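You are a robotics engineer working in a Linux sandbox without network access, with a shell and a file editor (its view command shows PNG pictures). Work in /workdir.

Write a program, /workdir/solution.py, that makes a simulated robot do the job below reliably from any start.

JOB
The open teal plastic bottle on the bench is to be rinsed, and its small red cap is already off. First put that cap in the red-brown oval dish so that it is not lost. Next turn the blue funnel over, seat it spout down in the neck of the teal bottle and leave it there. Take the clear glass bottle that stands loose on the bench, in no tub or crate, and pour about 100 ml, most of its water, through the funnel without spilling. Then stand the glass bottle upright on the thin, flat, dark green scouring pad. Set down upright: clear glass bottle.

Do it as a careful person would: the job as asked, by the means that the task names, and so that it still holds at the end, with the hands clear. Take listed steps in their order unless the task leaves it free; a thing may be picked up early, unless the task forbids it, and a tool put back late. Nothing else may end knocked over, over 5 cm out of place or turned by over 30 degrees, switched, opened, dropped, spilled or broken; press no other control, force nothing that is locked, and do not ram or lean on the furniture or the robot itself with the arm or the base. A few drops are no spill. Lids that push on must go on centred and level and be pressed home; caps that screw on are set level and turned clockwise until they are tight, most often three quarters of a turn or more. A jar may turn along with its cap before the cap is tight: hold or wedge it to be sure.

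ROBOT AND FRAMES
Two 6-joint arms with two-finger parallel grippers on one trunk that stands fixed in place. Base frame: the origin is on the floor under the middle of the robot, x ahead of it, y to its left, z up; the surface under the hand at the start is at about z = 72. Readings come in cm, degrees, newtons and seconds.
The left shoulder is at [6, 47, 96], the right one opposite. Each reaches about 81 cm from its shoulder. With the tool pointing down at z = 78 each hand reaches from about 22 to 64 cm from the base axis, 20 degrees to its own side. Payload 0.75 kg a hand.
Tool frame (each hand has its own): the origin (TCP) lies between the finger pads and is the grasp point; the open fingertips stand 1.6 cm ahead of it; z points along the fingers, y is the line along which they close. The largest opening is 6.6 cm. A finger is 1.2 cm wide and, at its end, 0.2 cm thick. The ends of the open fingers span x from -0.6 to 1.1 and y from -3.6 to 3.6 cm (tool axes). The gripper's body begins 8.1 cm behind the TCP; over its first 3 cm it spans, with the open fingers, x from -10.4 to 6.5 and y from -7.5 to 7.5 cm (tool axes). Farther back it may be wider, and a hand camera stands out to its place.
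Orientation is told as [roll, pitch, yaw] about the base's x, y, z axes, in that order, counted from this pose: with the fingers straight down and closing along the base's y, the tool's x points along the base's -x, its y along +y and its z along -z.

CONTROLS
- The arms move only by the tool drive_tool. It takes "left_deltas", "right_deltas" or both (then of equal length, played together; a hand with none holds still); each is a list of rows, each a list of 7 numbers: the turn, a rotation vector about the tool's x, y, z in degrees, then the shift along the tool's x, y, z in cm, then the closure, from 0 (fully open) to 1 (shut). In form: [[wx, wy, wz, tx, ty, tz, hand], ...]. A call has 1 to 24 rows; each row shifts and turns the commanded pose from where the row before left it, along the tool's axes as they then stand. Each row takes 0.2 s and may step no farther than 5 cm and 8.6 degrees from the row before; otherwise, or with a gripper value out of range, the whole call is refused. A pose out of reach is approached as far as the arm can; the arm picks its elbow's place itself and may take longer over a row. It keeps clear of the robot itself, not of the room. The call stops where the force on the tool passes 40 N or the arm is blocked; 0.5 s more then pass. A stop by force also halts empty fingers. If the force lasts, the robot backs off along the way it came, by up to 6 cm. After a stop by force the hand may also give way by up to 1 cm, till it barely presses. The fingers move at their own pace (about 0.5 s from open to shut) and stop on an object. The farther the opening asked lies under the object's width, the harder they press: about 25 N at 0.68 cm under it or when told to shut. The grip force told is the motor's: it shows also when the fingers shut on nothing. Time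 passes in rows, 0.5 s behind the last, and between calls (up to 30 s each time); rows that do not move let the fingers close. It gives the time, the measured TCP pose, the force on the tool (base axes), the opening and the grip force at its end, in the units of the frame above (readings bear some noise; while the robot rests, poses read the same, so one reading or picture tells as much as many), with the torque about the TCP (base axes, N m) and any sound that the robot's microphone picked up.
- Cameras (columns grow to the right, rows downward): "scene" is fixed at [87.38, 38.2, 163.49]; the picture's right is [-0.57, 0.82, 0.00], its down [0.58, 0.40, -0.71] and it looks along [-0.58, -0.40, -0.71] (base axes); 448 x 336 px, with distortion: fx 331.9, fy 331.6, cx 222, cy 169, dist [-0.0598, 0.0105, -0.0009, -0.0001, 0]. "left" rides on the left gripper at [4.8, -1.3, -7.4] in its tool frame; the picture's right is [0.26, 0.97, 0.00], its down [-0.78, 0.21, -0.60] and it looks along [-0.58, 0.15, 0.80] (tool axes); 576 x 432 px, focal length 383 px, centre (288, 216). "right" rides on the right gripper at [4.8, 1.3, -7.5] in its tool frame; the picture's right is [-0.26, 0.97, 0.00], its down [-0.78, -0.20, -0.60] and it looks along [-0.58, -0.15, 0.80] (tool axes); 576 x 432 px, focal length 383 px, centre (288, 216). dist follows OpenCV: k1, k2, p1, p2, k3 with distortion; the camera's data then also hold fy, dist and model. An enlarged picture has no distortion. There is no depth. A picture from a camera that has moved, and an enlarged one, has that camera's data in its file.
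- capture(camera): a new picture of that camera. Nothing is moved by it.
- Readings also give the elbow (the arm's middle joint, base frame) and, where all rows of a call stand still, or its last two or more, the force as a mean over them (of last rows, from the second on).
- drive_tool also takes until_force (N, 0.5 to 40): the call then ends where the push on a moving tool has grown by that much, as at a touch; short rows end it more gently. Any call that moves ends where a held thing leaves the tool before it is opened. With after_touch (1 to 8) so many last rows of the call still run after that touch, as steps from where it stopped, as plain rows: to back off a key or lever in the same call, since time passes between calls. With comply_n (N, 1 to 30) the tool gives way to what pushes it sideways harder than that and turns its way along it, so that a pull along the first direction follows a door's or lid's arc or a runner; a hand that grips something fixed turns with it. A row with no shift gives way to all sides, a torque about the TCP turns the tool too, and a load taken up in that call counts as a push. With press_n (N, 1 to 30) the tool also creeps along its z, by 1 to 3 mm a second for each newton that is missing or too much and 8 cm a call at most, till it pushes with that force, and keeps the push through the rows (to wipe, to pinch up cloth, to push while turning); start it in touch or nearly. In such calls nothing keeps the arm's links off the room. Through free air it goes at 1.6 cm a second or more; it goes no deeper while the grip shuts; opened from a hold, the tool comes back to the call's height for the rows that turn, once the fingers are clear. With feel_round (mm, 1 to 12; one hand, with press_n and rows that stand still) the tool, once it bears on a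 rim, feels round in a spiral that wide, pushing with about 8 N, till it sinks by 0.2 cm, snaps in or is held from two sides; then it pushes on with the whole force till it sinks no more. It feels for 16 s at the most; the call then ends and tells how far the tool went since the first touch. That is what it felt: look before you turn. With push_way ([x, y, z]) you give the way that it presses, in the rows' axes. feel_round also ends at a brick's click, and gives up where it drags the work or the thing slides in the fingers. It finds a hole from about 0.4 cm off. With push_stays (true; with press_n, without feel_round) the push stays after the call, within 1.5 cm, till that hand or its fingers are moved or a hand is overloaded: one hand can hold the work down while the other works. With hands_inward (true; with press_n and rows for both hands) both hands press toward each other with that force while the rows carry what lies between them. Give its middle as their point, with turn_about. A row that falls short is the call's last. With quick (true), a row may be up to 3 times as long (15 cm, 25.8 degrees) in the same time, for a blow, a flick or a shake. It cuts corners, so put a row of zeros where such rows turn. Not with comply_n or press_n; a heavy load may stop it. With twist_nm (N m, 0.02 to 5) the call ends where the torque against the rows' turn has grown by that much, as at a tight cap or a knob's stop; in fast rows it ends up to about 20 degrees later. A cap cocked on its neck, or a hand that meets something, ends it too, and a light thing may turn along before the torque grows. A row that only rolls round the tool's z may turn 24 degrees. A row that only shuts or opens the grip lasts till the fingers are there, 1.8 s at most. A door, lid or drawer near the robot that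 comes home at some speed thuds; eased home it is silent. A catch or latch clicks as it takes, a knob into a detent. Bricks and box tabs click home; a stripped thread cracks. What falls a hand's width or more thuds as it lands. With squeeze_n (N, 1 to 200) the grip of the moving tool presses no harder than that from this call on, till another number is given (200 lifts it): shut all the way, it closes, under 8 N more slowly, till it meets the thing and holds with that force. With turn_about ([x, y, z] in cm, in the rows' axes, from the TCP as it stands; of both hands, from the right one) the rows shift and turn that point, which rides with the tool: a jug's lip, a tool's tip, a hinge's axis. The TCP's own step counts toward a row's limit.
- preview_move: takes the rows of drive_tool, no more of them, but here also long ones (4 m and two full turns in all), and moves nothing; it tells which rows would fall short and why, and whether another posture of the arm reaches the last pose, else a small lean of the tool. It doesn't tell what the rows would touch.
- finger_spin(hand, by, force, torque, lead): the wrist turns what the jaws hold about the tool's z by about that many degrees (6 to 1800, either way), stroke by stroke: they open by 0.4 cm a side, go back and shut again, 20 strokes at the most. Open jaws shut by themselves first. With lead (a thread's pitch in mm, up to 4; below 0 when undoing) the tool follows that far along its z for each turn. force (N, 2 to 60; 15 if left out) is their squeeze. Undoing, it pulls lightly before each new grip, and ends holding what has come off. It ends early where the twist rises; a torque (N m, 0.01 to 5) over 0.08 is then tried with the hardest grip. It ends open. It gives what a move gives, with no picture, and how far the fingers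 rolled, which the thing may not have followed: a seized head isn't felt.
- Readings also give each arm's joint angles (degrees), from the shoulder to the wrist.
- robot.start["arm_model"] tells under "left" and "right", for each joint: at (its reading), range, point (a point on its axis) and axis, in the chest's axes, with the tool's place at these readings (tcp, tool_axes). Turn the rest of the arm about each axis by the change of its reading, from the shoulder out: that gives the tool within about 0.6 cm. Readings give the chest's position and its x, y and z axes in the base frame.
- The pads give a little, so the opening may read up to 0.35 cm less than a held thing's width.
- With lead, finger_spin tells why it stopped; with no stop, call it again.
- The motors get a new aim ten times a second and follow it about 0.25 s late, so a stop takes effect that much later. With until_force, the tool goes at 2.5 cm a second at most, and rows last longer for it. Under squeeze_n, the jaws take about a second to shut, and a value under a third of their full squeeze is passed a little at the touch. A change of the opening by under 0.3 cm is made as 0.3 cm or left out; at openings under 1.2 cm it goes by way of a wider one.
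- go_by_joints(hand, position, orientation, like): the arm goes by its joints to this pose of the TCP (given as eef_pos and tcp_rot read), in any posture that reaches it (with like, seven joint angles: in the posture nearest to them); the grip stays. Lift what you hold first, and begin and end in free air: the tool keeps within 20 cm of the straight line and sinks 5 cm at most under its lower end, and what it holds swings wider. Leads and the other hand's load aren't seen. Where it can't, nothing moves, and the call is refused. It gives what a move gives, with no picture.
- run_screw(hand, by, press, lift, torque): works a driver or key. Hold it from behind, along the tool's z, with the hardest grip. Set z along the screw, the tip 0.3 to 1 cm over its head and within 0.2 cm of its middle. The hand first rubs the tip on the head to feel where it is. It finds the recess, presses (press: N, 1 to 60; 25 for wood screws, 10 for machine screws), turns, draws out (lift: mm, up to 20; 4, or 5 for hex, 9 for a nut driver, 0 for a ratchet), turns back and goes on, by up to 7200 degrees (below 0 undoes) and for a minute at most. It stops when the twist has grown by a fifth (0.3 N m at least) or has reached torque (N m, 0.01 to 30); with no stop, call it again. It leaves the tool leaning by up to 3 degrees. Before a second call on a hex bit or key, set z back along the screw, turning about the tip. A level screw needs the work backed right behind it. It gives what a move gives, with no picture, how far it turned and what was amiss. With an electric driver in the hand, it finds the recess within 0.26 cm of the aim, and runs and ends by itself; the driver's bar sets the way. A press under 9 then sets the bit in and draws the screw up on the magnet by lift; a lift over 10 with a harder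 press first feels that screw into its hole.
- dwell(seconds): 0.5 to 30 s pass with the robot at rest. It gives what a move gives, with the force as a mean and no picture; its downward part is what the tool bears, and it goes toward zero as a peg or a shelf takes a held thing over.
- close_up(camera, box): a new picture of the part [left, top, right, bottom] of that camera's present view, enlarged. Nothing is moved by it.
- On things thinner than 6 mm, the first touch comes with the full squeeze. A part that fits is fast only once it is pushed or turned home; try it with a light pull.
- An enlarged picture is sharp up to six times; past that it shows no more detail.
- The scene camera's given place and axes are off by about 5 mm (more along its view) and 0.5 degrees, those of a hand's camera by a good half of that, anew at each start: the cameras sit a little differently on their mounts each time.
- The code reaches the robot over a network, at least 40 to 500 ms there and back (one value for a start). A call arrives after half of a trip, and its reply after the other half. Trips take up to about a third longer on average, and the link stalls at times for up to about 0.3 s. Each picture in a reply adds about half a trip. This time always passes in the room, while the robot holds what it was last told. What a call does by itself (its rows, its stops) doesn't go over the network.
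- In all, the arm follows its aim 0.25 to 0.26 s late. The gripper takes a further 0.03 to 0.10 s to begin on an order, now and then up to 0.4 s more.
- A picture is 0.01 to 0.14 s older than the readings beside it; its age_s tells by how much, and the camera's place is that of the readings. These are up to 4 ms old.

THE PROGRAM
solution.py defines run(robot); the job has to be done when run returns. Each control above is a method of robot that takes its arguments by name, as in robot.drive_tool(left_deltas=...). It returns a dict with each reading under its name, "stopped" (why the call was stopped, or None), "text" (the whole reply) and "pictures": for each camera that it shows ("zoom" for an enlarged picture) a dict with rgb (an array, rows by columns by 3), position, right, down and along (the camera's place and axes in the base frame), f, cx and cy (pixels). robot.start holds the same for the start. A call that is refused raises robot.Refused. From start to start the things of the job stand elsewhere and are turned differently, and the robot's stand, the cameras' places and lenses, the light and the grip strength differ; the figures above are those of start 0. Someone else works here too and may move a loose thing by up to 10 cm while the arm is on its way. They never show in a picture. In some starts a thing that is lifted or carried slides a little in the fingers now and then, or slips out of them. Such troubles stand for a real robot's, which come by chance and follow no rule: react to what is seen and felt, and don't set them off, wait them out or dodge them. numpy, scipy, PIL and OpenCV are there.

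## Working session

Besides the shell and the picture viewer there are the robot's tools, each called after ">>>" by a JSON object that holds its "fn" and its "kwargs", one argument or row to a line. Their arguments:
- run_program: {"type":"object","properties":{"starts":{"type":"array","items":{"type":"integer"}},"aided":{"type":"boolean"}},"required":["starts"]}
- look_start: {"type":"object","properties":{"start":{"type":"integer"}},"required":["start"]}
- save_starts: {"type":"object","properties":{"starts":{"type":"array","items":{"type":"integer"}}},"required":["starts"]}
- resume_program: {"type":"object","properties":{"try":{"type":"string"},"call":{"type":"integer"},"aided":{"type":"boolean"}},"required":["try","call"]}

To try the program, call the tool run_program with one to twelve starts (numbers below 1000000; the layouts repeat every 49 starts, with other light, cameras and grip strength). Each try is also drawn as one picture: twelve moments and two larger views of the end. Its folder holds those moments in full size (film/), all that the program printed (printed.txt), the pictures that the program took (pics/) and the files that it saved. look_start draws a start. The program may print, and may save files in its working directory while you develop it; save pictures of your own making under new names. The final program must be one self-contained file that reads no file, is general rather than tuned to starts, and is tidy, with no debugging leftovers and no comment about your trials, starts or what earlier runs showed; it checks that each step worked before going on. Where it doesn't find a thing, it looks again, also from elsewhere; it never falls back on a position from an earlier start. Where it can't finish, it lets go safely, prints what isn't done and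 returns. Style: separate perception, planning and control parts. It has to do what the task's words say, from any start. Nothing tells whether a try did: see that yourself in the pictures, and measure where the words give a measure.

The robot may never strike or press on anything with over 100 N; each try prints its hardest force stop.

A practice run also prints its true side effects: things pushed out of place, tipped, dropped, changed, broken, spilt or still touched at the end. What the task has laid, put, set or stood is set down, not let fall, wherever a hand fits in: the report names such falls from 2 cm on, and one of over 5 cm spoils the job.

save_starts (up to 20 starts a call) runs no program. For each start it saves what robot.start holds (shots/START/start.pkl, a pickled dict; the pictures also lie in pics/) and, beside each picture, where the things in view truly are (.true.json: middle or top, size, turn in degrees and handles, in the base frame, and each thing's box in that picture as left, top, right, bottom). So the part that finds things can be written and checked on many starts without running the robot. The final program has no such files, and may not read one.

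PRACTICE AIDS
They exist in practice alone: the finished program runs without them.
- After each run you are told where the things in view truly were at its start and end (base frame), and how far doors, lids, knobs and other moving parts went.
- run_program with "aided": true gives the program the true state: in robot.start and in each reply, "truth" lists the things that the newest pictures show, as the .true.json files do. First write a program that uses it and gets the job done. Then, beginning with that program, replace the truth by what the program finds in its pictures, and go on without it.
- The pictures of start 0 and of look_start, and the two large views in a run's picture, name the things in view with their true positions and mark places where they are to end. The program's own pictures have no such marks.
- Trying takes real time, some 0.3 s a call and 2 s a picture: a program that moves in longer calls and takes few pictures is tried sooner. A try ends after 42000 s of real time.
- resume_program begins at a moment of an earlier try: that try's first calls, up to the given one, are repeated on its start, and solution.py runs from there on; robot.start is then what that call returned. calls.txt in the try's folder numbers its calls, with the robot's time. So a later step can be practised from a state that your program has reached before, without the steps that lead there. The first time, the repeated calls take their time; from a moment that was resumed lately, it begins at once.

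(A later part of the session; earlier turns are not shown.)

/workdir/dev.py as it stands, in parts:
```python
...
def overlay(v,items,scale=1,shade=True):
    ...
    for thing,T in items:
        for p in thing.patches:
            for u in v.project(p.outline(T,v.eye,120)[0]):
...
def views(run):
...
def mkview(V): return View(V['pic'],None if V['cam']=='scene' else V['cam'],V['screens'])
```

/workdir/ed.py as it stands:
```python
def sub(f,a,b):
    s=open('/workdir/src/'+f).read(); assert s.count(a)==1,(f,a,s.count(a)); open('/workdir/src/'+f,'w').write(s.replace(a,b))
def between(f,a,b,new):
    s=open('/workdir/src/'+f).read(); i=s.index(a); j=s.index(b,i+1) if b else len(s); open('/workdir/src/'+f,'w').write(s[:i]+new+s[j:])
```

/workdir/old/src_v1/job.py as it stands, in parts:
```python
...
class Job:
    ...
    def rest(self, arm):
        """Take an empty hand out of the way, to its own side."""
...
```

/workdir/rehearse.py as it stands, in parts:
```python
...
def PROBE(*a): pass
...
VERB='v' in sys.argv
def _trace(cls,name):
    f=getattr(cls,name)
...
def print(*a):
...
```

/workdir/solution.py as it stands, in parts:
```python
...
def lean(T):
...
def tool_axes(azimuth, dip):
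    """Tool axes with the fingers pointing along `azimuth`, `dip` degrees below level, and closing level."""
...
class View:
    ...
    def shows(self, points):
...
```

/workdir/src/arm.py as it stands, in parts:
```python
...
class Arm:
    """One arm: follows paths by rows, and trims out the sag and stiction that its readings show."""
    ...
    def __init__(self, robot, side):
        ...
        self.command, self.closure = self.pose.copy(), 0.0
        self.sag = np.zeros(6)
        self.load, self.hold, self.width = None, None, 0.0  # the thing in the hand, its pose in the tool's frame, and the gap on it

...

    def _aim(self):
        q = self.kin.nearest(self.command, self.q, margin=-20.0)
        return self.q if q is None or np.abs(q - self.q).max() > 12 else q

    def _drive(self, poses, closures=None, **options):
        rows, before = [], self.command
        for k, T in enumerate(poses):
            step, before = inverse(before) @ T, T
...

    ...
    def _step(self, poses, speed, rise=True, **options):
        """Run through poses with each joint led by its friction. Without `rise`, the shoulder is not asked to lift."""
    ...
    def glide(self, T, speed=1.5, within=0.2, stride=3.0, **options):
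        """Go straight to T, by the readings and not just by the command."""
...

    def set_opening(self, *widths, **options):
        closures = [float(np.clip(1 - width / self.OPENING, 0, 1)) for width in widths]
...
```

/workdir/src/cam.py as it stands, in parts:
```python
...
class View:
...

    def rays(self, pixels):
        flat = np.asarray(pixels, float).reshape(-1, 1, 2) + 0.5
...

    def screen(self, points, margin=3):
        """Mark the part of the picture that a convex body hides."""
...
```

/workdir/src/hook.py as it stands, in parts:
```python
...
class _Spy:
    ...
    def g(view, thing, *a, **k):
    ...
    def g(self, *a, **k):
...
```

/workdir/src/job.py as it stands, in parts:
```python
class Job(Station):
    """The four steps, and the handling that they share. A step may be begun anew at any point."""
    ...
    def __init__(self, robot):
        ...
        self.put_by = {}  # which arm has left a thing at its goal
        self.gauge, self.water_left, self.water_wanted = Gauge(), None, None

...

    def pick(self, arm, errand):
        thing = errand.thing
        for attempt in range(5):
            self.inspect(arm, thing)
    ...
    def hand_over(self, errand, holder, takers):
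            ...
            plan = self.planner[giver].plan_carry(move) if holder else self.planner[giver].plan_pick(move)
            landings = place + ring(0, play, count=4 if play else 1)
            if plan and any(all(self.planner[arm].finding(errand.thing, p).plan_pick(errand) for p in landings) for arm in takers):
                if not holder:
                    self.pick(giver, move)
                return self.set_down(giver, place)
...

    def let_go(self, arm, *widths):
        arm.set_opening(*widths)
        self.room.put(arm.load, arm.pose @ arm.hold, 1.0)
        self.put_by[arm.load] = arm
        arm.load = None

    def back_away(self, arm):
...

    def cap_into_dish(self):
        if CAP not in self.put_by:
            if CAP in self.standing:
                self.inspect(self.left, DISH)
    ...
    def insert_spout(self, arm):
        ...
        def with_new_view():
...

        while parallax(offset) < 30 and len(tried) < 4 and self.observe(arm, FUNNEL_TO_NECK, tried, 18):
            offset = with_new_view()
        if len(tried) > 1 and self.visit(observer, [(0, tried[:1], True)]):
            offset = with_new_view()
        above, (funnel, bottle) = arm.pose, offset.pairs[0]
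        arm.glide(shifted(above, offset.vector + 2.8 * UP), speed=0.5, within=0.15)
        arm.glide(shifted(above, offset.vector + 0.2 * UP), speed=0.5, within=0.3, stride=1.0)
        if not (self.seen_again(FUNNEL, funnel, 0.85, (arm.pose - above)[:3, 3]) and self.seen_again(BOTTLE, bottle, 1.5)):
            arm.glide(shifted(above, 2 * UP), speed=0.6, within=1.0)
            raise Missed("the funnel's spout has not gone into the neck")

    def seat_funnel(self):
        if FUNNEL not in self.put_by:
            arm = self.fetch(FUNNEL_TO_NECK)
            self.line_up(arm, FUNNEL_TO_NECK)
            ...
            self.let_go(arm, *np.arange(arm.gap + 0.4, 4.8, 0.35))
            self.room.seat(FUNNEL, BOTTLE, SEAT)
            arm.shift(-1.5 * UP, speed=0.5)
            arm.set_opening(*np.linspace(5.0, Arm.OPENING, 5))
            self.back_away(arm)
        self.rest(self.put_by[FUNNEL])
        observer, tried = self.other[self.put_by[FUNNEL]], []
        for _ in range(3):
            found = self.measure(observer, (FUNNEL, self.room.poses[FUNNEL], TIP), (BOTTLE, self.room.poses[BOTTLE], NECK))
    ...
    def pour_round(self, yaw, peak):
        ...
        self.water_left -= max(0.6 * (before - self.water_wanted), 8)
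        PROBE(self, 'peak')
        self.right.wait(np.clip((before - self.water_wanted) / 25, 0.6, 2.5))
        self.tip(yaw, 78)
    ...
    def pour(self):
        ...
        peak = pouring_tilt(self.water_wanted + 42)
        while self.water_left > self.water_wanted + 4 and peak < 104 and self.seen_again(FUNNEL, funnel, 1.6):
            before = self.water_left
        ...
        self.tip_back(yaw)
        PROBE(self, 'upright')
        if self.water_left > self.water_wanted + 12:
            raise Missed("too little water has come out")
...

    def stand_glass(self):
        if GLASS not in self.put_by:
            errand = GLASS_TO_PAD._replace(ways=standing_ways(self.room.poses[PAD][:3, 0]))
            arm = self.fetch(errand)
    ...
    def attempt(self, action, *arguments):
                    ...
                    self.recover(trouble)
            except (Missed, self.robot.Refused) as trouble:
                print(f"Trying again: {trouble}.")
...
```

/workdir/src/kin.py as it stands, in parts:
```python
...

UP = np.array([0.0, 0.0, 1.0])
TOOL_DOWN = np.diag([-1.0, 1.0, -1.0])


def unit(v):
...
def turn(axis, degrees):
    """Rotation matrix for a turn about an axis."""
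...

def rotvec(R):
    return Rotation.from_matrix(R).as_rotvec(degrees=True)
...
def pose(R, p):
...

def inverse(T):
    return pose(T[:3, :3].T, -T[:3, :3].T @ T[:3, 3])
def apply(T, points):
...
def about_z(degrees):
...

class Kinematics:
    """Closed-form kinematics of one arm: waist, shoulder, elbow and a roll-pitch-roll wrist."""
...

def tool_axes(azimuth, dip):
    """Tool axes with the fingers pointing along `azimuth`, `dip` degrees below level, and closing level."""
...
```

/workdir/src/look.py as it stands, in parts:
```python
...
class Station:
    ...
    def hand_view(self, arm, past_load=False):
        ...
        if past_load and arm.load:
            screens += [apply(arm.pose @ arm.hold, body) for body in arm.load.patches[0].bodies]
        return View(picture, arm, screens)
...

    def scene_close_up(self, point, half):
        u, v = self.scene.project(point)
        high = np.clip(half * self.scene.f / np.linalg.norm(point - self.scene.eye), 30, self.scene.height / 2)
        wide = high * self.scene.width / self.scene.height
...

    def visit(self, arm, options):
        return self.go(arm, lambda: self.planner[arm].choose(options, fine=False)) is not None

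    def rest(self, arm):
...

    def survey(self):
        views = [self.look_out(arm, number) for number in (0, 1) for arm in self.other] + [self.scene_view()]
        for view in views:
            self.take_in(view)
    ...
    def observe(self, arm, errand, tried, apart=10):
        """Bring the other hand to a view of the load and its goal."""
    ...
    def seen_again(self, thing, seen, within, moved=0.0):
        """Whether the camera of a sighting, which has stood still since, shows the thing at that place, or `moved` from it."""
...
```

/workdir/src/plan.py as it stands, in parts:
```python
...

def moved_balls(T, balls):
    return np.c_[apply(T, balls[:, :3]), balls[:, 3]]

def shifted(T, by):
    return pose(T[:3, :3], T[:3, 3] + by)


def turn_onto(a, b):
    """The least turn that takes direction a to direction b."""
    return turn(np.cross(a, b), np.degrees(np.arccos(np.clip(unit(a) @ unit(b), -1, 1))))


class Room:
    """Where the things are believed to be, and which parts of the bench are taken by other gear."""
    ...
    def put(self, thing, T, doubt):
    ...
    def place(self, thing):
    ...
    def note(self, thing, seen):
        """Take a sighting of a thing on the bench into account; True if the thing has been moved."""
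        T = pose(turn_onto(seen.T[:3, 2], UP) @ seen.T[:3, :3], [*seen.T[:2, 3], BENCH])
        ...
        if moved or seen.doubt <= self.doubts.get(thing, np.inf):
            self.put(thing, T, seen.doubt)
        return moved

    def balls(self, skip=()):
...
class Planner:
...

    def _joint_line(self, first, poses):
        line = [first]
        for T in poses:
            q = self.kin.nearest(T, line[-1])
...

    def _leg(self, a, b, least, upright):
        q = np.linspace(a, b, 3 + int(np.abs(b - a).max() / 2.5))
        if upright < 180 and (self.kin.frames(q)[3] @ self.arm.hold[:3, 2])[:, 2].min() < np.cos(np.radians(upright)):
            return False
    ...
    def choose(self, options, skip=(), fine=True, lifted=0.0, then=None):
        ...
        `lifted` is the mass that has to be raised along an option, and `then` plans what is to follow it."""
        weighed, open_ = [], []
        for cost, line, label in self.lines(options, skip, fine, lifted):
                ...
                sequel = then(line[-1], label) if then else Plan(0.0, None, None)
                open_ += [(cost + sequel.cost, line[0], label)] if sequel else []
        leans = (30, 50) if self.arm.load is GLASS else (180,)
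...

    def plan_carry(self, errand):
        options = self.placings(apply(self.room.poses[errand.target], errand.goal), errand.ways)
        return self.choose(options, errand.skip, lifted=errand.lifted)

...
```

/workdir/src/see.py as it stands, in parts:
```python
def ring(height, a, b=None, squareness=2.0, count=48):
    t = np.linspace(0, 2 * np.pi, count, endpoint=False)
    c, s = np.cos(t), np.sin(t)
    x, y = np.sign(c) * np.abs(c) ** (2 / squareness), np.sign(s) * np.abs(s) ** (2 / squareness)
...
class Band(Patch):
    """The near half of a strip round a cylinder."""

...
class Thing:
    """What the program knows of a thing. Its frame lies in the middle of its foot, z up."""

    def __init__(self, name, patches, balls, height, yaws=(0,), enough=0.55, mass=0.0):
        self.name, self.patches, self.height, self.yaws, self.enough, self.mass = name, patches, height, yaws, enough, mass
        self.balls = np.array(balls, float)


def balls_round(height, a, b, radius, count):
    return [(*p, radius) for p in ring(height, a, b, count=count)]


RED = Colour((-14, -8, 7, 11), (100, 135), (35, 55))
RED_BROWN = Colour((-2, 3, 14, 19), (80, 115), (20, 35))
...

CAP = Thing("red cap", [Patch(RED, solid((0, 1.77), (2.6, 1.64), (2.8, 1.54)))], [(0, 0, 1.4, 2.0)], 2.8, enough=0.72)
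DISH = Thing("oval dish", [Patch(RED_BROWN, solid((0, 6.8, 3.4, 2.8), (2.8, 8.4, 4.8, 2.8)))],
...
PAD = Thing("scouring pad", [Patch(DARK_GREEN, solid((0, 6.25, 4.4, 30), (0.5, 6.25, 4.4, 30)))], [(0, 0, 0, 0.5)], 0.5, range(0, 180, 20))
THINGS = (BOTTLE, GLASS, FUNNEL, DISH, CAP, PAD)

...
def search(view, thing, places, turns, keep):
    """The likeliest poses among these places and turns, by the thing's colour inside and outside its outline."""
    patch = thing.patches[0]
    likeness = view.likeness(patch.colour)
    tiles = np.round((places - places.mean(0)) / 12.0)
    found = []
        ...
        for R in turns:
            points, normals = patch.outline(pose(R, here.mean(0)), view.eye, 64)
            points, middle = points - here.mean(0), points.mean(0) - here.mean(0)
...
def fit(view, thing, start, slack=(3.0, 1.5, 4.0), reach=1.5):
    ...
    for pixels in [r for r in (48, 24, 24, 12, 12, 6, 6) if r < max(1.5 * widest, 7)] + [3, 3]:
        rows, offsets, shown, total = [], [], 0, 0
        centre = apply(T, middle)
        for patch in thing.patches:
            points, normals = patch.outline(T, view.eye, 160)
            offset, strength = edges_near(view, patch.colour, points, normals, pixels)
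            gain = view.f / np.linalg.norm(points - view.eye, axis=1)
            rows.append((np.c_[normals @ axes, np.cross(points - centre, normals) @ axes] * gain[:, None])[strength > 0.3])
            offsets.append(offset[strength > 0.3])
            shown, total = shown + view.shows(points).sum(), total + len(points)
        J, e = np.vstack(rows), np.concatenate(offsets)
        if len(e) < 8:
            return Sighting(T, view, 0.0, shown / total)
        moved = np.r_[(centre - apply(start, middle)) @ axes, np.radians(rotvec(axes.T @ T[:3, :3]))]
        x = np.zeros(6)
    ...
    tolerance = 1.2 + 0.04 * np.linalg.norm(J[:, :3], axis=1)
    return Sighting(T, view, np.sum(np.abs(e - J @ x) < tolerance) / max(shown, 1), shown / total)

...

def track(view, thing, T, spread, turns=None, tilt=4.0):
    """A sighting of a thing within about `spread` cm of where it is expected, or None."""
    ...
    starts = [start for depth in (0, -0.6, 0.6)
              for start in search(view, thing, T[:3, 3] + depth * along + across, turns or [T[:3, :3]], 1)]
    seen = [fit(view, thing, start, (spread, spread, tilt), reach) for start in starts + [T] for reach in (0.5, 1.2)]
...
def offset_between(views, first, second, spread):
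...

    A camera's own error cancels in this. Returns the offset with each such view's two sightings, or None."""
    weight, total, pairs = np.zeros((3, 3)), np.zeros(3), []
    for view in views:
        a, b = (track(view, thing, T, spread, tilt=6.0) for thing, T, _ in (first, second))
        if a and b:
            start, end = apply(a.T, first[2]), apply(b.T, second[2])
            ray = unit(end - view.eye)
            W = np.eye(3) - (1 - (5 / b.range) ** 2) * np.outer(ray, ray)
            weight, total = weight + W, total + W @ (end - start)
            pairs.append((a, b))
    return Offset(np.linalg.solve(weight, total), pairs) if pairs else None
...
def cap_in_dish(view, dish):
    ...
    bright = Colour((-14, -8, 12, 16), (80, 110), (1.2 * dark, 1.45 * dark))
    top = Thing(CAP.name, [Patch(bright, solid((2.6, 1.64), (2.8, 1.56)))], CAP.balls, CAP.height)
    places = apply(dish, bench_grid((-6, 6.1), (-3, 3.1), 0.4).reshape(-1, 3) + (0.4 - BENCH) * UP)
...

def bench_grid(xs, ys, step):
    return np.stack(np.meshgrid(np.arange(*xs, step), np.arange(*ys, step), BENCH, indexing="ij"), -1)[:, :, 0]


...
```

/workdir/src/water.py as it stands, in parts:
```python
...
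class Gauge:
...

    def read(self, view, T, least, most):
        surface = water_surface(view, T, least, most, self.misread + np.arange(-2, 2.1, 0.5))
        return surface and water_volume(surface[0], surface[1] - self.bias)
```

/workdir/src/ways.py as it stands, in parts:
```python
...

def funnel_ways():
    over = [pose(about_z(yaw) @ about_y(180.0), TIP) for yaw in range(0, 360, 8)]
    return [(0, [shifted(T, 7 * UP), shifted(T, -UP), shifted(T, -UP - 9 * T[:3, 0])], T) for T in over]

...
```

```bash
cd /workdir && python - <<'EOF'
from ed import *
sub('see.py','''    A camera's own error cancels in this. Returns the offset with each such view's two sightings, or None."""
    weight, total, pairs = np.zeros((3, 3)), np.zeros(3), []
    for view in views:
        a, b = (track(view, thing, T, spread, tilt=6.0) for thing, T, _ in (first, second))
        if a and b:
            start, end = apply(a.T, first[2]), apply(b.T, second[2])
            ray = unit(end - view.eye)
            W = np.eye(3) - (1 - (5 / b.range) ** 2) * np.outer(ray, ray)
            weight, total = weight + W, total + W @ (end - start)
''','''    The error in a camera's place cancels in this, and so does its tilt where the teal bottle shows the vertical.
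    Returns the offset with each such view's two sightings, or None."""
    weight, total, pairs, plumb = np.zeros((3, 3)), np.zeros(3), [], second[0] is BOTTLE
    for view in views:
        a = track(view, *first[:2], spread, tilt=6.0)
        b = track(view, *second[:2], spread, tilt=0.5 if plumb and view.hand is None else 6.0)
        if a and b:
            level = turn_onto(b.T[:3, 2], UP) if plumb else np.eye(3)
            start, end = apply(a.T, first[2]), apply(b.T, second[2])
            ray = level @ unit(end - view.eye)
            W = min(a.support, b.support) ** 2 * (np.eye(3) - (1 - (5 / b.range) ** 2) * np.outer(ray, ray))
            weight, total = weight + W, total + W @ level @ (end - start)
''')
sub('plan.py','''def shifted(T, by):
    return pose(T[:3, :3], T[:3, 3] + by)


def turn_onto(a, b):
    """The least turn that takes direction a to direction b."""
    return turn(np.cross(a, b), np.degrees(np.arccos(np.clip(unit(a) @ unit(b), -1, 1))))


''','')
sub('kin.py','''def rotvec(R):''','''def turn_onto(a, b):
    """The least turn that takes direction a to direction b."""
    return turn(np.cross(a, b), np.degrees(np.arccos(np.clip(unit(a) @ unit(b), -1, 1))))


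def rotvec(R):''')
sub('kin.py','''def inverse(T):''','''def shifted(T, by):
    return pose(T[:3, :3], T[:3, 3] + by)


def inverse(T):''')
sub('arm.py','''    def set_opening(''','''    def sink(self, T):
        """Go down to T in short steps, and give up where the tool is held up; returns the height that is left."""
        heights = [np.inf, np.inf, self.pose[2, 3] - T[2, 3]]
        while 0.3 < heights[-1] < heights[-3] - 0.25:
            self._step([shifted(T, max(heights[-1] - 0.9, 0) * UP)], 0.5)
            heights.append(self.pose[2, 3] - T[2, 3])
        return heights[-1]

    def set_opening(''')
sub('job.py','''        arm.set_opening(*widths)
        self.room.put(arm.load, arm.pose @ arm.hold, 1.0)
        self.put_by[arm.load] = arm
        arm.load = None
''','''        self.room.put(arm.load, arm.pose @ arm.hold, 1.0)
        self.put_by[arm.load], arm.load = arm, None
        arm.set_opening(*widths)
''')
sub('job.py','''        arm.glide(shifted(above, offset.vector + 0.2 * UP), speed=0.5, within=0.3, stride=1.0)
        if not (self.seen_again(FUNNEL, funnel, 0.85, (arm.pose - above)[:3, 3]) and self.seen_again(BOTTLE, bottle, 1.5)):
''','''        sunk = arm.sink(shifted(above, offset.vector + 0.2 * UP)) < 0.8
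        if not (sunk and self.seen_again(FUNNEL, funnel, 0.85, (arm.pose - above)[:3, 3]) and self.seen_again(BOTTLE, bottle, 1.5)):
''')
sub('job.py','''            self.room.seat(FUNNEL, BOTTLE, SEAT)
            arm.shift(-1.5''','''            arm.shift(-1.5''')
sub('job.py','''            self.back_away(arm)
        self.rest(self.put_by[FUNNEL])
''','''            self.back_away(arm)
        self.room.seat(FUNNEL, BOTTLE, SEAT)
        self.rest(self.put_by[FUNNEL])
''')
sub('job.py','self.water_wanted + 4 and','self.water_wanted + 6 and')
EOF
cat > t_off2.py <<'EOF'
from dev import *
# re-evaluate the multi-view offsets of the insertions with the present offset_between
for run in sorted(glob.glob('runs/04[1-9]_*/views.pkl')+glob.glob('runs/03[678]_*/views.pkl')):
    name=run.split('/')[1]; Vs=views(name); group=[]
    for i,V in enumerate(Vs):
        tr={t['name']:t for t in V['truth'] or []}
        S=[(n,T,s,e) for k,n,T,s,e in V['seen'] if k=='track'][:2]
        if [n for n,*_ in S]==['funnel','teal bottle']: group.append((i,V,S,tr))
        elif [n for n,*_ in S][:1]==['funnel'] and group:
            i1,V1,S1,tr1=group[-1]; F,B=tr1.get('funnel'),tr1.get('thick bleach bottle')
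            if not (F and B): break
            G=[g for g in group if g[3].get('funnel') and np.abs(np.array(g[3]['funnel']['centre'])-F['centre']).max()<0.35]
            G=[g for g in G if g[1]['cam']!='scene']+G[-1:]
            o=offset_between([mkview(g[1]) for g in G],(FUNNEL,S1[0][3],TIP),(BOTTLE,S1[1][3],NECK),4.5)
            a,b=o.pairs[0]; ax=turn_onto(b.T[:3,2],UP)@a.T[:3,2]
            true=np.array([*B['centre'][:2],96.5])-(np.array(F['centre'])-about_z(F['yaw'])[:,0]+6.25*ax)
            print(name,[g[0] for g in G],len(o.pairs),f'{parallax(o):.0f}',o.vector,'true',true,'err',o.vector-true); break
EOF
python t_off2.py
```

```text
036_start100 [30, 31] 2 78 [-0.1  -0.17  3.6 ] true [-0.01 -0.15  3.75] err [-0.09 -0.02 -0.15]
036_start104 [34, 35] 2 66 [0.29 0.21 3.61] true [-0.06 -0.23  3.85] err [ 0.35  0.44 -0.24]
036_start106 [26, 27] 2 84 [ 0.   -0.28  3.88] true [ 0.25 -0.1   3.64] err [-0.25 -0.18  0.23]
036_start107 [26, 27] 2 85 [ 0.15 -0.02  3.66] true [0.18 0.03 3.75] err [-0.03 -0.05 -0.09]
036_start109 [24, 25] 2 81 [-0.37 -0.03  3.54] true [-0.5   0.01  3.83] err [ 0.13 -0.04 -0.29]
036_start111 [42, 43] 2 73 [0.5  0.46 3.53] true [0.42 0.29 3.73] err [ 0.08  0.17 -0.19]
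036_start116 [24, 25] 1 0 [0.07 0.68 3.47] true [-0.01  0.67  3.81] err [ 0.08  0.   -0.34]
036_start127 [26, 27] 2 85 [-0.03  0.04  3.86] true [-0.05 -0.12  3.75] err [0.02 0.16 0.11]
036_start138 [36, 37] 2 74 [-0.35  0.16  3.5 ] true [-0.34  0.24  3.74] err [-0.01 -0.08 -0.24]
037_start101 [21, 22] 2 41 [-0.32 -0.   -3.67] true [-0.41 -0.24 -3.66] err [ 0.09  0.24 -0.01]
037_start102 [25, 27, 28] 3 55 [-0.3  -0.02 -3.81] true [-0.38  0.1  -3.66] err [ 0.08 -0.12 -0.15]
037_start105 [25, 26] 2 62 [-0.13 -0.02 -3.17] true [ 0.1   0.21 -3.65] err [-0.23 -0.23  0.48]
037_start127 [23, 25, 27, 28] 3 44 [-0.27  0.03 -3.85] true [-0.03  0.22 -3.68] err [-0.24 -0.18 -0.17]
041_start101 [23, 24] 2 40 [-0.24 -0.03 -3.88] true [-0.39 -0.27 -3.77] err [ 0.15  0.25 -0.11]
041_start102 [23, 24] 2 50 [-0.14 -0.07 -3.54] true [-0.14 -0.04 -3.45] err [ 0.   -0.04 -0.09]
041_start109 [21, 22] 2 70 [-0.13 -0.14 -3.23] true [-0.02  0.08 -3.05] err [-0.11 -0.23 -0.17]
041_start127 [25, 27, 29, 30] 4 70 [-0.    0.06 -3.66] true [ 0.02 -0.03 -3.65] err [-0.03  0.1  -0.01]
041_start138 [27, 28] 2 80 [ 0.02  0.12 -3.6 ] true [ 0.32  0.03 -3.35] err [-0.3   0.1  -0.25]
041_start59 [24, 25] 2 90 [-0.23 -0.17 -3.65] true [-0.26 -0.23 -3.35] err [ 0.03  0.07 -0.3 ]
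041_start60 [23, 24] 2 66 [-0.22  0.24 -3.84] true [-0.19  0.4  -3.66] err [-0.03 -0.17 -0.18]
041_start94 [22, 23] 2 86 [-0.29  0.21 -3.71] true [-0.25  0.27 -3.65] err [-0.04 -0.06 -0.06]
```

```bash
cd /workdir && cat build.sh reh.sh && python - <<'EOF'
from ed import *
sub('job.py','''        while parallax(offset) < 30 and len(tried) < 4 and self.observe(arm, FUNNEL_TO_NECK, tried, 18):
            offset = with_new_view()
''','''        while len(tried) < 4 and (parallax(offset) < 30 or len(tried) <= self.insertions):
            if not self.observe(arm, FUNNEL_TO_NECK, tried, 18):
                break
            offset = with_new_view()
''')
sub('job.py','''        above, (funnel, bottle) = arm.pose, offset.pairs[0]
''','''        above, (funnel, bottle) = arm.pose, offset.pairs[0]
        self.insertions += 1
''')
sub('job.py','''        self.gauge, self.water_left''','''        self.insertions = 0  # how often the spout has been lowered towards the neck
        self.gauge, self.water_left''')
sub('job.py',"        PROBE(self, 'peak')\n",'')
sub('job.py',"        PROBE(self, 'upright')\n",'')
import ast,re
src=''.join(open(f'src/{f}.py').read()+'\n' for f in 'kin cam see water plan ways arm look job'.split())
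tree=ast.parse(src); names=[]
for n in ast.walk(tree):
    if isinstance(n,(ast.FunctionDef,ast.ClassDef)): names.append(n.name)
    if isinstance(n,ast.Name) and isinstance(n.ctx,ast.Store): names.append(n.id)
    if isinstance(n,ast.Attribute) and isinstance(n.ctx,ast.Store): names.append(n.attr)
    if isinstance(n,ast.alias): names.append(n.asname or n.name)
    if isinstance(n,ast.arg): names.append(n.arg)
print([n for n in sorted(set(names)) if len(re.findall(r'\b'+n+r'\b',src))<2])
print('long lines',[(len(l),l[:40]) for l in src.split('\n') if len(l)>140])
print(sum(len(l)>120 for l in src.split('\n')), len(src.split('\n')))
EOF
grep -n "\.rays\|\.note(" src/{cam,see,water,plan,ways,arm,look,job}.py; grep -n "exec\|PROBE" rehearse.py | head
```

```text
#!/bin/sh
cd /workdir; cat src/kin.py src/cam.py > solution.py
for f in see water plan ways arm look job $*; do printf '\n\n' >> solution.py; cat src/$f.py >> solution.py; done
python -m py_compile solution.py
#!/bin/sh
cd /workdir; export OMP_NUM_THREADS=1
python rehearse.py 0:25 $* > tmp/r0.txt 2>&1 & python rehearse.py 25:49 $* > tmp/r1.txt 2>&1; wait; cat tmp/r0.txt tmp/r1.txt | cut -c1-260
[]
long lines [(143, '               [(0, 0, z, 4.6) for z in '), (144, 'GLASS_INSIDE = np.array([(0.7, 2.5), (10'), (145, '        for (concession, (care, upright)')]
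52 1631
src/look.py:48:                self.room.note(thing, seen)
src/look.py:123:                    self.room.note(thing, seen)
3:for _f in ('kin','cam','see','water','plan','ways','arm','look','job'): exec(compile(open(f'/workdir/src/{_f}.py').read(),_f,'exec'))
5:def PROBE(*a): pass
```

```bash
cd /workdir && mkdir -p old/v4 && cp src/*.py old/v4/ && python - <<'EOF'
from ed import *
def banner(t): return '# '+'='*120+'\n# '+t+'\n# '+'='*120+'\n\n'
k=open('src/kin.py').read()
i,j=k.index('class Kinematics'),k.index('def tool_axes')
kin=k[i:j]; k=k[:i]+k[j:]
doc='''"""Put the cap in the dish, seat the funnel in the teal bottle, pour 100 ml through it and stand the glass bottle on the pad.

Perception fits outlines of the things to the pictures, and reads the water line in the glass bottle.
Planning keeps a model of the bench and chooses grips, postures and paths in it.
Control drives the arms, aims their cameras, and runs and checks the steps.

Lengths are in cm and angles in degrees. A pose is a 4 x 4 matrix in the base frame unless another frame is named.
"""

'''
k=doc+k.replace("UP = np.array",banner('Geometry')+"UP = np.array",1)
open('src/kin.py','w').write(k)
c=open('src/cam.py').read(); open('src/cam.py','w').write(banner('Perception')+c)
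between('cam.py','    def rays(','    def screen(','')
p=open('src/plan.py').read()
p=banner('Planning')+p.replace('def moved_balls',kin+'def moved_balls',1); open('src/plan.py','w').write(p)
a=open('src/arm.py').read(); open('src/arm.py','w').write(banner('Control')+a)
sub('plan.py','''into account; True if the thing has been moved."""''','''into account, if it is the best so far or the thing has been moved."""''')
sub('plan.py','''            self.put(thing, T, seen.doubt)
        return moved
''','''            self.put(thing, T, seen.doubt)
''')
sub('kin.py','TOOL_DOWN = np.diag([-1.0, 1.0, -1.0])\n','TOOL_DOWN = np.diag([-1.0, 1.0, -1.0])  # the axes from which the tool\'s angles are counted\n')
EOF
./build.sh; awk 'length>130 {print FILENAME": "FNR": "$0}' src/{kin,cam,see,water,plan,ways,arm,look,job}.py
```

```text
src/see.py: 107:                [(0, 0, z, 4.6) for z in (3, 6, 9, 12, 15)] + [(0, 0, 19.5, 3.0), (0, 0, 22.5, 2.0), (0, 0, 24.8, 1.9)], 24.5, (0, 45, 90, 135))
src/see.py: 109:               [(0, 0, z, 3.2) for z in (2.5, 5, 7.5, 10, 13, 16)] + [(0, 0, 19, 2.2), (0, 0, 21.5, 1.9)], 22.8, enough=0.42, mass=0.5)
src/see.py: 110: PAD = Thing("scouring pad", [Patch(DARK_GREEN, solid((0, 6.25, 4.4, 30), (0.5, 6.25, 4.4, 30)))], [(0, 0, 0, 0.5)], 0.5, range(0, 180, 20))
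src/see.py: 166:     inner, outer = (total[:, width:-width] - total[:, :-2 * width]) / width, (total[:, 2 * width:] - total[:, width:-width]) / width
src/water.py: 1: GLASS_INSIDE = np.array([(0.7, 2.5), (10.5, 2.5), (12, 2.2), (13.2, 1.3), (14.5, 1.9), (16, 1.8), (18, 1.5), (20, 1.1), (21, 0.8), (22.8, 0.8)])
src/plan.py: 208:         """A cost for postures near a joint's limit or full stretch, too heavy to lift from or, for fine work, with a straight wrist."""
src/plan.py: 274:         for (concession, (care, upright)), (cost, q, label) in product(enumerate(product((1.0, 0.4), leans)), sorted(open_, key=lambda a: a[0])):
src/ways.py: 21:     return [(abs(dip - 20) / 5, pose(tool_axes(azimuth, dip), GLASS_GRIP + 0.7 * ahead), [-back * ahead for back in (13, 8.5, 4.5)])
src/ways.py: 26:     """A round thing's pose in the tool's frame once the fingers have shut on it, turned so that the hand comes from its -x side."""
src/ways.py: 47:     return [(0, [tipped(yaw, tilt) for tilt in (0, 35, 70, 85, 100)] + [rolled(tipped(yaw, 80), -25)], yaw) for yaw in range(-90, 120, 10)]
src/ways.py: 68:     """The glass bottle rolled about its axis, which shows its underside to the hand's camera, and shifted so that the wrist stays."""
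src/arm.py: 34:         self.load, self.hold, self.width = None, None, 0.0  # the thing in the hand, its pose in the tool's frame, and the gap on it
src/look.py: 148:         """Measure with the other hand from the load to its goal, and put the target there in the room; returns the offset or None."""
src/job.py: 74:             if plan and any(all(self.planner[arm].finding(errand.thing, p).plan_pick(errand) for p in landings) for arm in takers):
src/job.py: 200:         if not (sunk and self.seen_again(FUNNEL, funnel, 0.85, (arm.pose - above)[:3, 3]) and self.seen_again(BOTTLE, bottle, 1.5)):
src/job.py: 274:         """A marble in the neck shuts the mouth when the bottle is tipped far, and frees it when it is tipped back: so pour in rounds."""
```

```bash
cd /workdir && python - <<'EOF'
from ed import *
sub('see.py','''def ring(height, a, b=None, squareness=2.0, count=48):
''','''def ring(height, a, b=None, squareness=2.0, count=48):
    """Points on a level circle, ellipse or rounded rectangle with the half axes a and b."""
''')
sub('see.py','''    """What the program knows of a thing. Its frame lies in the middle of its foot, z up."""

    def __init__(self, name, patches, balls, height, yaws=(0,), enough=0.55, mass=0.0):
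        self.name, self.patches, self.height, self.yaws, self.enough, self.mass = name, patches, height, yaws, enough, mass
        self.balls = np.array(balls, float)
''','''    """What the program knows of a thing. Its frame lies in the middle of its foot, z up.

    `patch` is how it looks and `balls` the room that it takes. `yaws` are the turns in which to search for it,
    and `enough` is the share of its outline that has to be seen."""

    def __init__(self, name, patch, balls, height, yaws=(0,), enough=0.55, mass=0.0):
        self.name, self.patch, self.balls, self.height = name, patch, np.array(balls, float), height
        self.yaws, self.enough, self.mass = yaws, enough, mass
''')
between('see.py','CAP = Thing(','THINGS = (','''CAP = Thing("red cap", Patch(RED, solid((0, 1.77), (2.6, 1.64), (2.8, 1.54))),
            balls=[(0, 0, 1.4, 2.0)], height=2.8, enough=0.72)
DISH = Thing("oval dish", Patch(RED_BROWN, solid((0, 6.8, 3.4, 2.8), (2.8, 8.4, 4.8, 2.8))),
             balls=balls_round(1.7, 7.4, 4.0, 1.3, 16), height=3.0, yaws=range(0, 180, 20))
FUNNEL = Thing("funnel", Patch(BLUE, solid((0, 5.75), (0.7, 5.75)), solid((0.7, 5.42), (7.56, 0.78)),
                               solid((7.56, 0.78), (12.5, 0.57))),
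               balls=balls_round(0.9, 4.8, 4.8, 1.1, 12) + balls_upright((2.6, 3.4), (6, 1.6), (9, 0.9), (11.8, 0.7)),
               height=12.5)
BOTTLE = Thing("teal bottle", Patch(TEAL, solid((0, 4.1, 3.2, 2.6), (0.8, 4.4, 3.5, 2.6), (16.4, 4.4, 3.5, 2.6),
                                                (17.9, 3.75, 3.1, 2.6), (22.3, 1.73)),
                                    solid((22.3, 1.73), (23.1, 1.51)), solid((23.1, 1.51), (24.5, 1.51))),
               balls=balls_upright(*product((3, 6, 9, 12, 15), [4.6]), (19.5, 3.0), (22.5, 2.0), (24.8, 1.9)),
               height=24.5, yaws=(0, 45, 90, 135))
GLASS = Thing("glass bottle", Band(YELLOW_GREEN, 2.95, 3.1, 6.66),
              balls=balls_upright(*product((2.5, 5, 7.5, 10, 13, 16), [3.2]), (19, 2.2), (21.5, 1.9)),
              height=22.8, enough=0.42, mass=0.5)
PAD = Thing("scouring pad", Patch(DARK_GREEN, solid((0, 6.25, 4.4, 30), (0.5, 6.25, 4.4, 30))),
            balls=[(0, 0, 0, 0.5)], height=0.5, yaws=range(0, 180, 20))
''')
sub('see.py','''RED = Colour''','''def balls_upright(*heights_and_radii):
    return [(0, 0, height, radius) for height, radius in heights_and_radii]


RED = Colour''')
sub('see.py','''    """The near half of a strip round a cylinder."""''','''    """The near half of a strip round a cylinder: a label on clear glass."""''')
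sub('see.py','''    inner, outer = (total[:, width:-width] - total[:, :-2 * width]) / width, (total[:, 2 * width:] - total[:, width:-width]) / width
''','''    inner = (total[:, width:-width] - total[:, :-2 * width]) / width
    outer = (total[:, 2 * width:] - total[:, width:-width]) / width
''')
between('see.py','        rows, offsets, shown, total = [], [], 0, 0','        moved = np.r_[','''        centre = apply(T, middle)
        points, normals = thing.patch.outline(T, view.eye, 160)
        offset, strength = edges_near(view, thing.patch.colour, points, normals, pixels)
        gain = view.f / np.linalg.norm(points - view.eye, axis=1)
        J = (np.c_[normals @ axes, np.cross(points - centre, normals) @ axes] * gain[:, None])[strength > 0.3]
        e, shown = offset[strength > 0.3], view.shows(points)
        if len(e) < 8:
            return Sighting(T, view, 0.0, shown.mean())
''')
sub('see.py','/ max(shown, 1), shown / total)','/ max(shown.sum(), 1), shown.mean())')
sub('see.py','''    patch = thing.patches[0]
    likeness = view.likeness(patch.colour)
''','''    likeness = view.likeness(thing.patch.colour)
''')
sub('see.py','points, normals = patch.outline(pose(R, here','points, normals = thing.patch.outline(pose(R, here')
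sub('see.py','Thing(CAP.name, [Patch(bright, solid((2.6, 1.64), (2.8, 1.56)))], CAP','Thing(CAP.name, Patch(bright, solid((2.6, 1.64), (2.8, 1.56))), CAP')
sub('see.py','def track(view, thing, T, spread, turns=None, tilt=4.0):','def track(view, thing, T, spread, tilt=4.0):')
sub('see.py','turns or [T[:3, :3]], 1)]','[T[:3, :3]], 1)]')
sub('see.py','''def bench_grid(xs, ys, step):
''','''def bench_grid(xs, ys, step):
    """A table of points on the bench."""
''')
import re,glob
for f in glob.glob('src/*.py')+glob.glob('*.py'):
    if f=='solution.py': continue
    s=open(f).read(); t=s.replace('.patches[0]','.patch').replace('for p in thing.patches:','for p in [thing.patch]:')
    if s!=t: open(f,'w').write(t)
sub('water.py','''GLASS_INSIDE = np.array([(0.7, 2.5), (10.5, 2.5), (12, 2.2), (13.2, 1.3), (14.5, 1.9), (16, 1.8), (18, 1.5), (20, 1.1), (21, 0.8), (22.8, 0.8)])''',
'''GLASS_INSIDE = np.array([(0.7, 2.5), (10.5, 2.5), (12, 2.2), (13.2, 1.3), (14.5, 1.9), (16, 1.8), (18, 1.5),
                         (20, 1.1), (21, 0.8), (22.8, 0.8)])  # heights and radii''')
sub('water.py','''    def read(self, view, T, least, most):
''','''    def read(self, view, T, least, most):
        """The millilitres in the glass bottle at T, or None."""
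''')
sub('plan.py','''"""A cost for postures near a joint's limit or full stretch, too heavy to lift from or, for fine work, with a straight wrist."""''',
'''"""A cost for a joint near its limit, a full stretch, a heavy lift and, in fine work, a straight wrist."""''')
sub('plan.py','''        for (concession, (care, upright)), (cost, q, label) in product(enumerate(product((1.0, 0.4), leans)), sorted(open_, key=lambda a: a[0])):
            path = self.route(q, care, upright)
            if path is not None:
                return Plan(cost + 2 * concession, path, label)
''','''        for concession, (care, upright) in enumerate(product((1.0, 0.4), leans)):
            for cost, q, label in sorted(viable, key=lambda a: a[0]):
                path = self.route(q, care, upright)
                if path is not None:
                    return Plan(cost + 2 * concession, path, label)
''')
sub('plan.py','weighed, open_ = [], []','weighed, viable = [], []')
sub('plan.py','open_ += [','viable += [')
sub('plan.py','''    def _leg(self, a, b, least, upright):
''','''    def _leg(self, a, b, least, upright):
        """Whether the straight way between two postures keeps the clearances, and the load upright and light enough."""
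''')
sub('plan.py','''    def _joint_line(self, first, poses):
''','''    def _joint_line(self, first, poses):
        """The postures that follow these poses from a first one without a jump, or None."""
''')
sub('plan.py','''    def plan_carry(self, errand):
''','''    def plan_carry(self, errand):
        """A plan to bring the load to the start of one of the errand's ways."""
''')
sub('ways.py','''    return [(abs(dip - 20) / 5, pose(tool_axes(azimuth, dip), GLASS_GRIP + 0.7 * ahead), [-back * ahead for back in (13, 8.5, 4.5)])
''','''    return [(abs(dip - 20) / 5, pose(tool_axes(azimuth, dip), GLASS_GRIP + 0.7 * ahead), np.outer((-13, -8.5, -4.5), ahead))
''')
sub('ways.py','''"""A round thing's pose in the tool's frame once the fingers have shut on it, turned so that the hand comes from its -x side."""''',
'''"""A round thing's pose in the tool's frame once the fingers have shut on it, with the hand on its -x side."""''')
sub('ways.py','''def funnel_ways():
''','''def funnel_ways():
    """Spout down into the neck, and the hand back from there."""
''')
sub('ways.py','''    return [(0, [tipped(yaw, tilt) for tilt in (0, 35, 70, 85, 100)] + [rolled(tipped(yaw, 80), -25)], yaw) for yaw in range(-90, 120, 10)]
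''','''    """From upright to the full tilt, and to the pose in which the water is read."""
    return [(0, [tipped(yaw, tilt) for tilt in (0, 35, 70, 85, 100)] + [rolled(tipped(yaw, 80), -25)], yaw)
            for yaw in range(-90, 120, 10)]
''')
sub('ways.py','''"""The glass bottle rolled about its axis, which shows its underside to the hand's camera, and shifted so that the wrist stays."""''',
'''"""The glass bottle rolled about its axis, which shows its underside to the hand's camera, with the wrist left in place."""''')
sub('arm.py','''        self.load, self.hold, self.width = None, None, 0.0  # the thing in the hand, its pose in the tool's frame, and the gap on it
''','''        self.load, self.hold = None, None  # the thing in the hand, and its pose in the tool's frame
        self.width = 0.0  # the gap of the fingers on that thing
''')
sub('arm.py','''        self.sag = np.zeros(6)
''','''        self.sag = np.zeros(6)  # degrees by which the joints lie off their aims, friction aside
''')
sub('arm.py','''    def _aim(self):
''','''    def _aim(self):
        """The joint angles that the present command stands for."""
''')
sub('arm.py','''    def _drive(self, poses, closures=None, **options):
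''','''    def _drive(self, poses, closures=None, **options):
        """Send one row for each pose, and raise Stopped if the arm does not get through them."""
''')
sub('look.py','''"""Measure with the other hand from the load to its goal, and put the target there in the room; returns the offset or None."""''',
'''"""Measure with the other hand from the load to its goal, and move the target to match; returns the offset or None."""''')
sub('look.py','''    def survey(self):
''','''    def survey(self):
        """Find the things, and the parts of the bench to keep away from."""
''')
sub('look.py','''    def scene_close_up(self, point, half):
''','''    def scene_close_up(self, point, half):
        """An enlarged view of about `half` cm round a point."""
''')
sub('look.py','''    def visit(self, arm, options):
''','''    def visit(self, arm, options):
        """Travel to the best of some poses for the empty or idle hand; False if there is no way."""
''')
sub('job.py','''            landings = place + ring(0, play, count=4 if play else 1)
            if plan and any(all(self.planner[arm].finding(errand.thing, p).plan_pick(errand) for p in landings) for arm in takers):
''','''            landings = place + ring(0, play, count=4 if play else 1)
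            if plan and any(all(self.planner[taker].finding(errand.thing, landing).plan_pick(errand) for landing in landings)
                            for taker in takers):
''')
sub('job.py','''        if not (sunk and self.seen_again(FUNNEL, funnel, 0.85, (arm.pose - above)[:3, 3]) and self.seen_again(BOTTLE, bottle, 1.5)):
''','''        went = (arm.pose - above)[:3, 3]
        if not (sunk and self.seen_again(FUNNEL, funnel, 0.85, went) and self.seen_again(BOTTLE, bottle, 1.5)):
''')
sub('job.py','''"""A marble in the neck shuts the mouth when the bottle is tipped far, and frees it when it is tipped back: so pour in rounds."""''',
'''"""Pour in rounds: a marble in the neck shuts the mouth when the bottle is tipped far, till it is tipped back."""''')
sub('job.py','''    def pick(self, arm, errand):
''','''    def pick(self, arm, errand):
        """Take up a thing, with a grip that suits its errand, and lift it."""
''')
sub('job.py','''    def let_go(self, arm, *widths):
''','''    def let_go(self, arm, *widths):
        """Open the fingers through these widths."""
''')
sub('job.py','''    def cap_into_dish(self):
''','''    def cap_into_dish(self):
        """Set the cap down on the floor of the dish, and see that it is there."""
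''')
sub('job.py','''    def seat_funnel(self):
''','''    def seat_funnel(self):
        """Turn the funnel over and let it slide into the neck between the opening fingers, and see that it sits there."""
''')
sub('job.py','''    def stand_glass(self):
''','''    def stand_glass(self):
        """Lower the glass bottle onto the pad, and see that it stands well within its edges."""
''')
sub('job.py','''            except (Missed, self.robot.Refused) as trouble:''','''            except (Missed, self.robot.Refused, ValueError, cv2.error) as trouble:''')
between('hook.py','def PROBE(','def _trace(','''_tip = Job.tip
def _tp(job, yaw, tilt, *a, **k):
    _tip(job, yaw, tilt, *a, **k)
    if tilt > 85 or tilt == 0: print('  PROBE', 'peak' if tilt else 'upright', f'true tilt {lean(job.right.pose @ job.right.hold) + job.gauge.misread:.1f} left {job.water_left or 0:.1f} wanted {job.water_wanted or 0:.1f} misread {job.gauge.misread:.1f} bias {job.gauge.bias:.2f}')
Job.tip = _tp
_sink = Arm.sink
def _sk(self, T):
    r = _sink(self, T); print(f'  SINK left {r:.2f}'); return r
Arm.sink = _sk
''')
EOF
./build.sh; awk 'length>130 {print FILENAME": "FNR": "$0}' src/{kin,cam,see,water,plan,ways,arm,look,job}.py; grep -n "patches" src/{kin,cam,see,water,plan,ways,arm,look,job,hook}.py dev.py rehearse.py; python t_off2.py | tail -8; cat t_rounds.py; python rehearse.py 3,29 | cut -c1-250
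```

```text
041_start101 [23, 24] 2 40 [-0.24 -0.03 -3.88] true [-0.39 -0.27 -3.77] err [ 0.15  0.25 -0.11]
041_start102 [23, 24] 2 50 [-0.14 -0.07 -3.54] true [-0.14 -0.04 -3.45] err [ 0.   -0.04 -0.09]
041_start109 [21, 22] 2 70 [-0.13 -0.14 -3.23] true [-0.02  0.08 -3.05] err [-0.11 -0.23 -0.17]
041_start127 [25, 27, 29, 30] 4 70 [-0.    0.06 -3.66] true [ 0.02 -0.03 -3.65] err [-0.03  0.1  -0.01]
041_start138 [27, 28] 2 80 [ 0.02  0.12 -3.6 ] true [ 0.32  0.03 -3.35] err [-0.3   0.1  -0.25]
041_start59 [24, 25] 2 90 [-0.23 -0.17 -3.65] true [-0.26 -0.23 -3.35] err [ 0.03  0.07 -0.3 ]
041_start60 [23, 24] 2 66 [-0.22  0.24 -3.84] true [-0.19  0.4  -3.66] err [-0.03 -0.17 -0.18]
041_start94 [22, 23] 2 86 [-0.29  0.21 -3.71] true [-0.25  0.27 -3.65] err [-0.04 -0.06 -0.06]
import sys,glob,re
for run in sorted(sum([glob.glob(f'runs/{a}*') for a in sys.argv[1:]],[])):
    out=[]; seen=False; cal=[]
    for l in open(run+'/trace.txt'):
        w=l.split()
        if l.startswith('  PROBE peak'):
            if not seen: out.append(f'V0 {float(w[8])+100:.0f} m{w[10]} b{w[12]} ({" ".join(cal[-4:])})')
            seen=True; out.append(f'| {w[4]}:')
        elif l.startswith('  WATER') and seen: out.append('-' if w[4]=='None' else f'{float(w[5]):.0f}({w[7]})')
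        elif l.startswith('  WATER'): cal.append('-' if w[4]=='None' else w[7])
        elif l.startswith('About'): out.append('=> '+w[1])
    if out: print(run[5:].replace('start',''),*out)
 3 ok  340s llr   (11)
29 ok  336s llr  things -0.5 r:back_away (11)
bad 0
```

```bash
cd /workdir
./build.sh hook
```

```text
(no output)
```

>>> {"fn": "run_program", "kwargs": {
  "starts": [215,216,217,218,220,221,222,223,224,225,226,230],
  "aided": true
}}

```text
start 215: the program ran to its end; ended at 417 s after 224 calls; force stops 0; side effects: none; picture: runs/042_start215/film.png
truly, at the start (base frame, cm): 
truly, at the end (base frame, cm): 
About 98 ml are poured.
The job is done.

start 216: the program ran to its end; ended at 401 s after 228 calls; force stops 0; side effects: none; picture: runs/042_start216/film.png
truly, at the start (base frame, cm): 
truly, at the end (base frame, cm): 
Trying again: the dish is not where it was.
About 97 ml are poured.
The job is done.

start 217: the program ran to its end; ended at 384 s after 228 calls; force stops 0; side effects: none; picture: runs/042_start217/film.png
truly, at the start (base frame, cm): 
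truly, at the end (base frame, cm): 
About 99 ml are poured.
The job is done.

start 218: the program ran to its end; ended at 396 s after 230 calls; force stops 0; side effects: none; picture: runs/042_start218/film.png
truly, at the start (base frame, cm): 
truly, at the end (base frame, cm): 
About 99 ml are poured.
The job is done.

start 220: the program ran to its end; ended at 415 s after 241 calls; force stops 0; side effects: none; picture: runs/042_start220/film.png
truly, at the start (base frame, cm): 
truly, at the end (base frame, cm): 
Trying again: the dish is not where it was.
About 100 ml are poured.
The job is done.

start 221: the program ran to its end; ended at 398 s after 228 calls; force stops 0; side effects: none; picture: runs/042_start221/film.png
truly, at the start (base frame, cm): 
truly, at the end (base frame, cm): 
About 98 ml are poured.
The job is done.

start 222: the program ran to its end; ended at 378 s after 215 calls; force stops 0; side effects: none; picture: runs/042_start222/film.png
truly, at the start (base frame, cm): 
truly, at the end (base frame, cm): 
truly, parts that move: marble slides from 0 (shut) to 53 (open) mm: -0 at the start, -0 to -0 on the way, -0 at the end
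About 100 ml are poured.
The job is done.

start 223: the program ran to its end; ended at 460 s after 262 calls; force stops 0; side effects: none; picture: runs/042_start223/film.png
truly, at the start (base frame, cm): 
truly, at the end (base frame, cm): 
About 94 ml are poured.
The job is done.

start 224: the program ran to its end; ended at 392 s after 236 calls; force stops 0; side effects: none; picture: runs/042_start224/film.png
truly, at the start (base frame, cm): 
truly, at the end (base frame, cm): 
About 96 ml are poured.
The right arm stopped: a pose was out of reach.
The left arm stopped: the planned posture was not reached.
The job is done.

start 225: the program ran to its end; ended at 423 s after 252 calls; force stops 0; side effects: none; picture: runs/042_start225/film.png
truly, at the start (base frame, cm): lid middle [32.0, 15.0, 73.4], turned -90.0 degrees; soap dish middle [24.3, 38.8, 73.5], turned -81.0 degrees; funnel middle [57.6, 22.7, 78.2], turned 26.0 degrees; thick bleach bottle middle [50.0, -5.8, 85.1], turned -113.0 degrees; dirty bottle middle [44.2, -26.5, 83.4], turned 173.0 degrees; scouring pad middle [61.1, -3.6, 72.3], its own corners [[57.5, 3.5, 72.3], [55.7, -8.8, 72.3], [64.4, -10.7, 72.5], [66.1, 1.7, 72.3]], 100% lying open; clean bottle middle [57.5, -51.6, 84.2], turned 9.0 degrees; clean bottle middle [59.6, -44.7, 84.2], turned 128.0 degrees
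truly, at the end (base frame, cm): 
About 115 ml are poured.
The job is done.

start 226: the program ran to its end; ended at 513 s after 249 calls; force stops 0; side effects: none; picture: runs/042_start226/film.png
truly, at the start (base frame, cm): 
truly, at the end (base frame, cm): 
About 104 ml are poured.
The job is done.

start 230: the program ran to its end; ended at 158 s after 72 calls; force stops 0; side effects: none; picture: runs/042_start230/film.png
truly, at the start (base frame, cm): 
truly, at the end (base frame, cm): lid middle [32.7, 21.3, 73.8], turned -78.0 degrees; soap dish middle [32.3, 21.1, 73.5], turned 28.0 degrees; funnel middle [64.2, 4.6, 78.2], turned 150.0 degrees; thick bleach bottle middle [49.2, -13.9, 85.1], turned 59.0 degrees; dirty bottle middle [43.4, -41.4, 83.4], turned -14.0 degrees; scouring pad middle [66.1, -13.6, 72.3], its own corners [[62.5, -6.5, 72.3], [60.7, -18.8, 72.3], [69.4, -20.7, 72.5], [71.1, -8.3, 72.3]], 100% lying open
Trying again: there is no way to take the funnel to the teal bottle.
Trying again: there is no way to bring the funnel to the teal bottle.
Trying again: there is no way to bring the funnel to the teal bottle.
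Trying again: there is no way to bring the funnel to the teal bottle.
Trying again: there is no way to bring the funnel to the teal bottle.
Trying again: there is no way to bring the funnel to the teal bottle.
Trying again: there is no way to bring the funnel to the teal bottle.
Not done: seat the funnel in the teal bottle; pour 100 ml through the funnel; stand the gl
```

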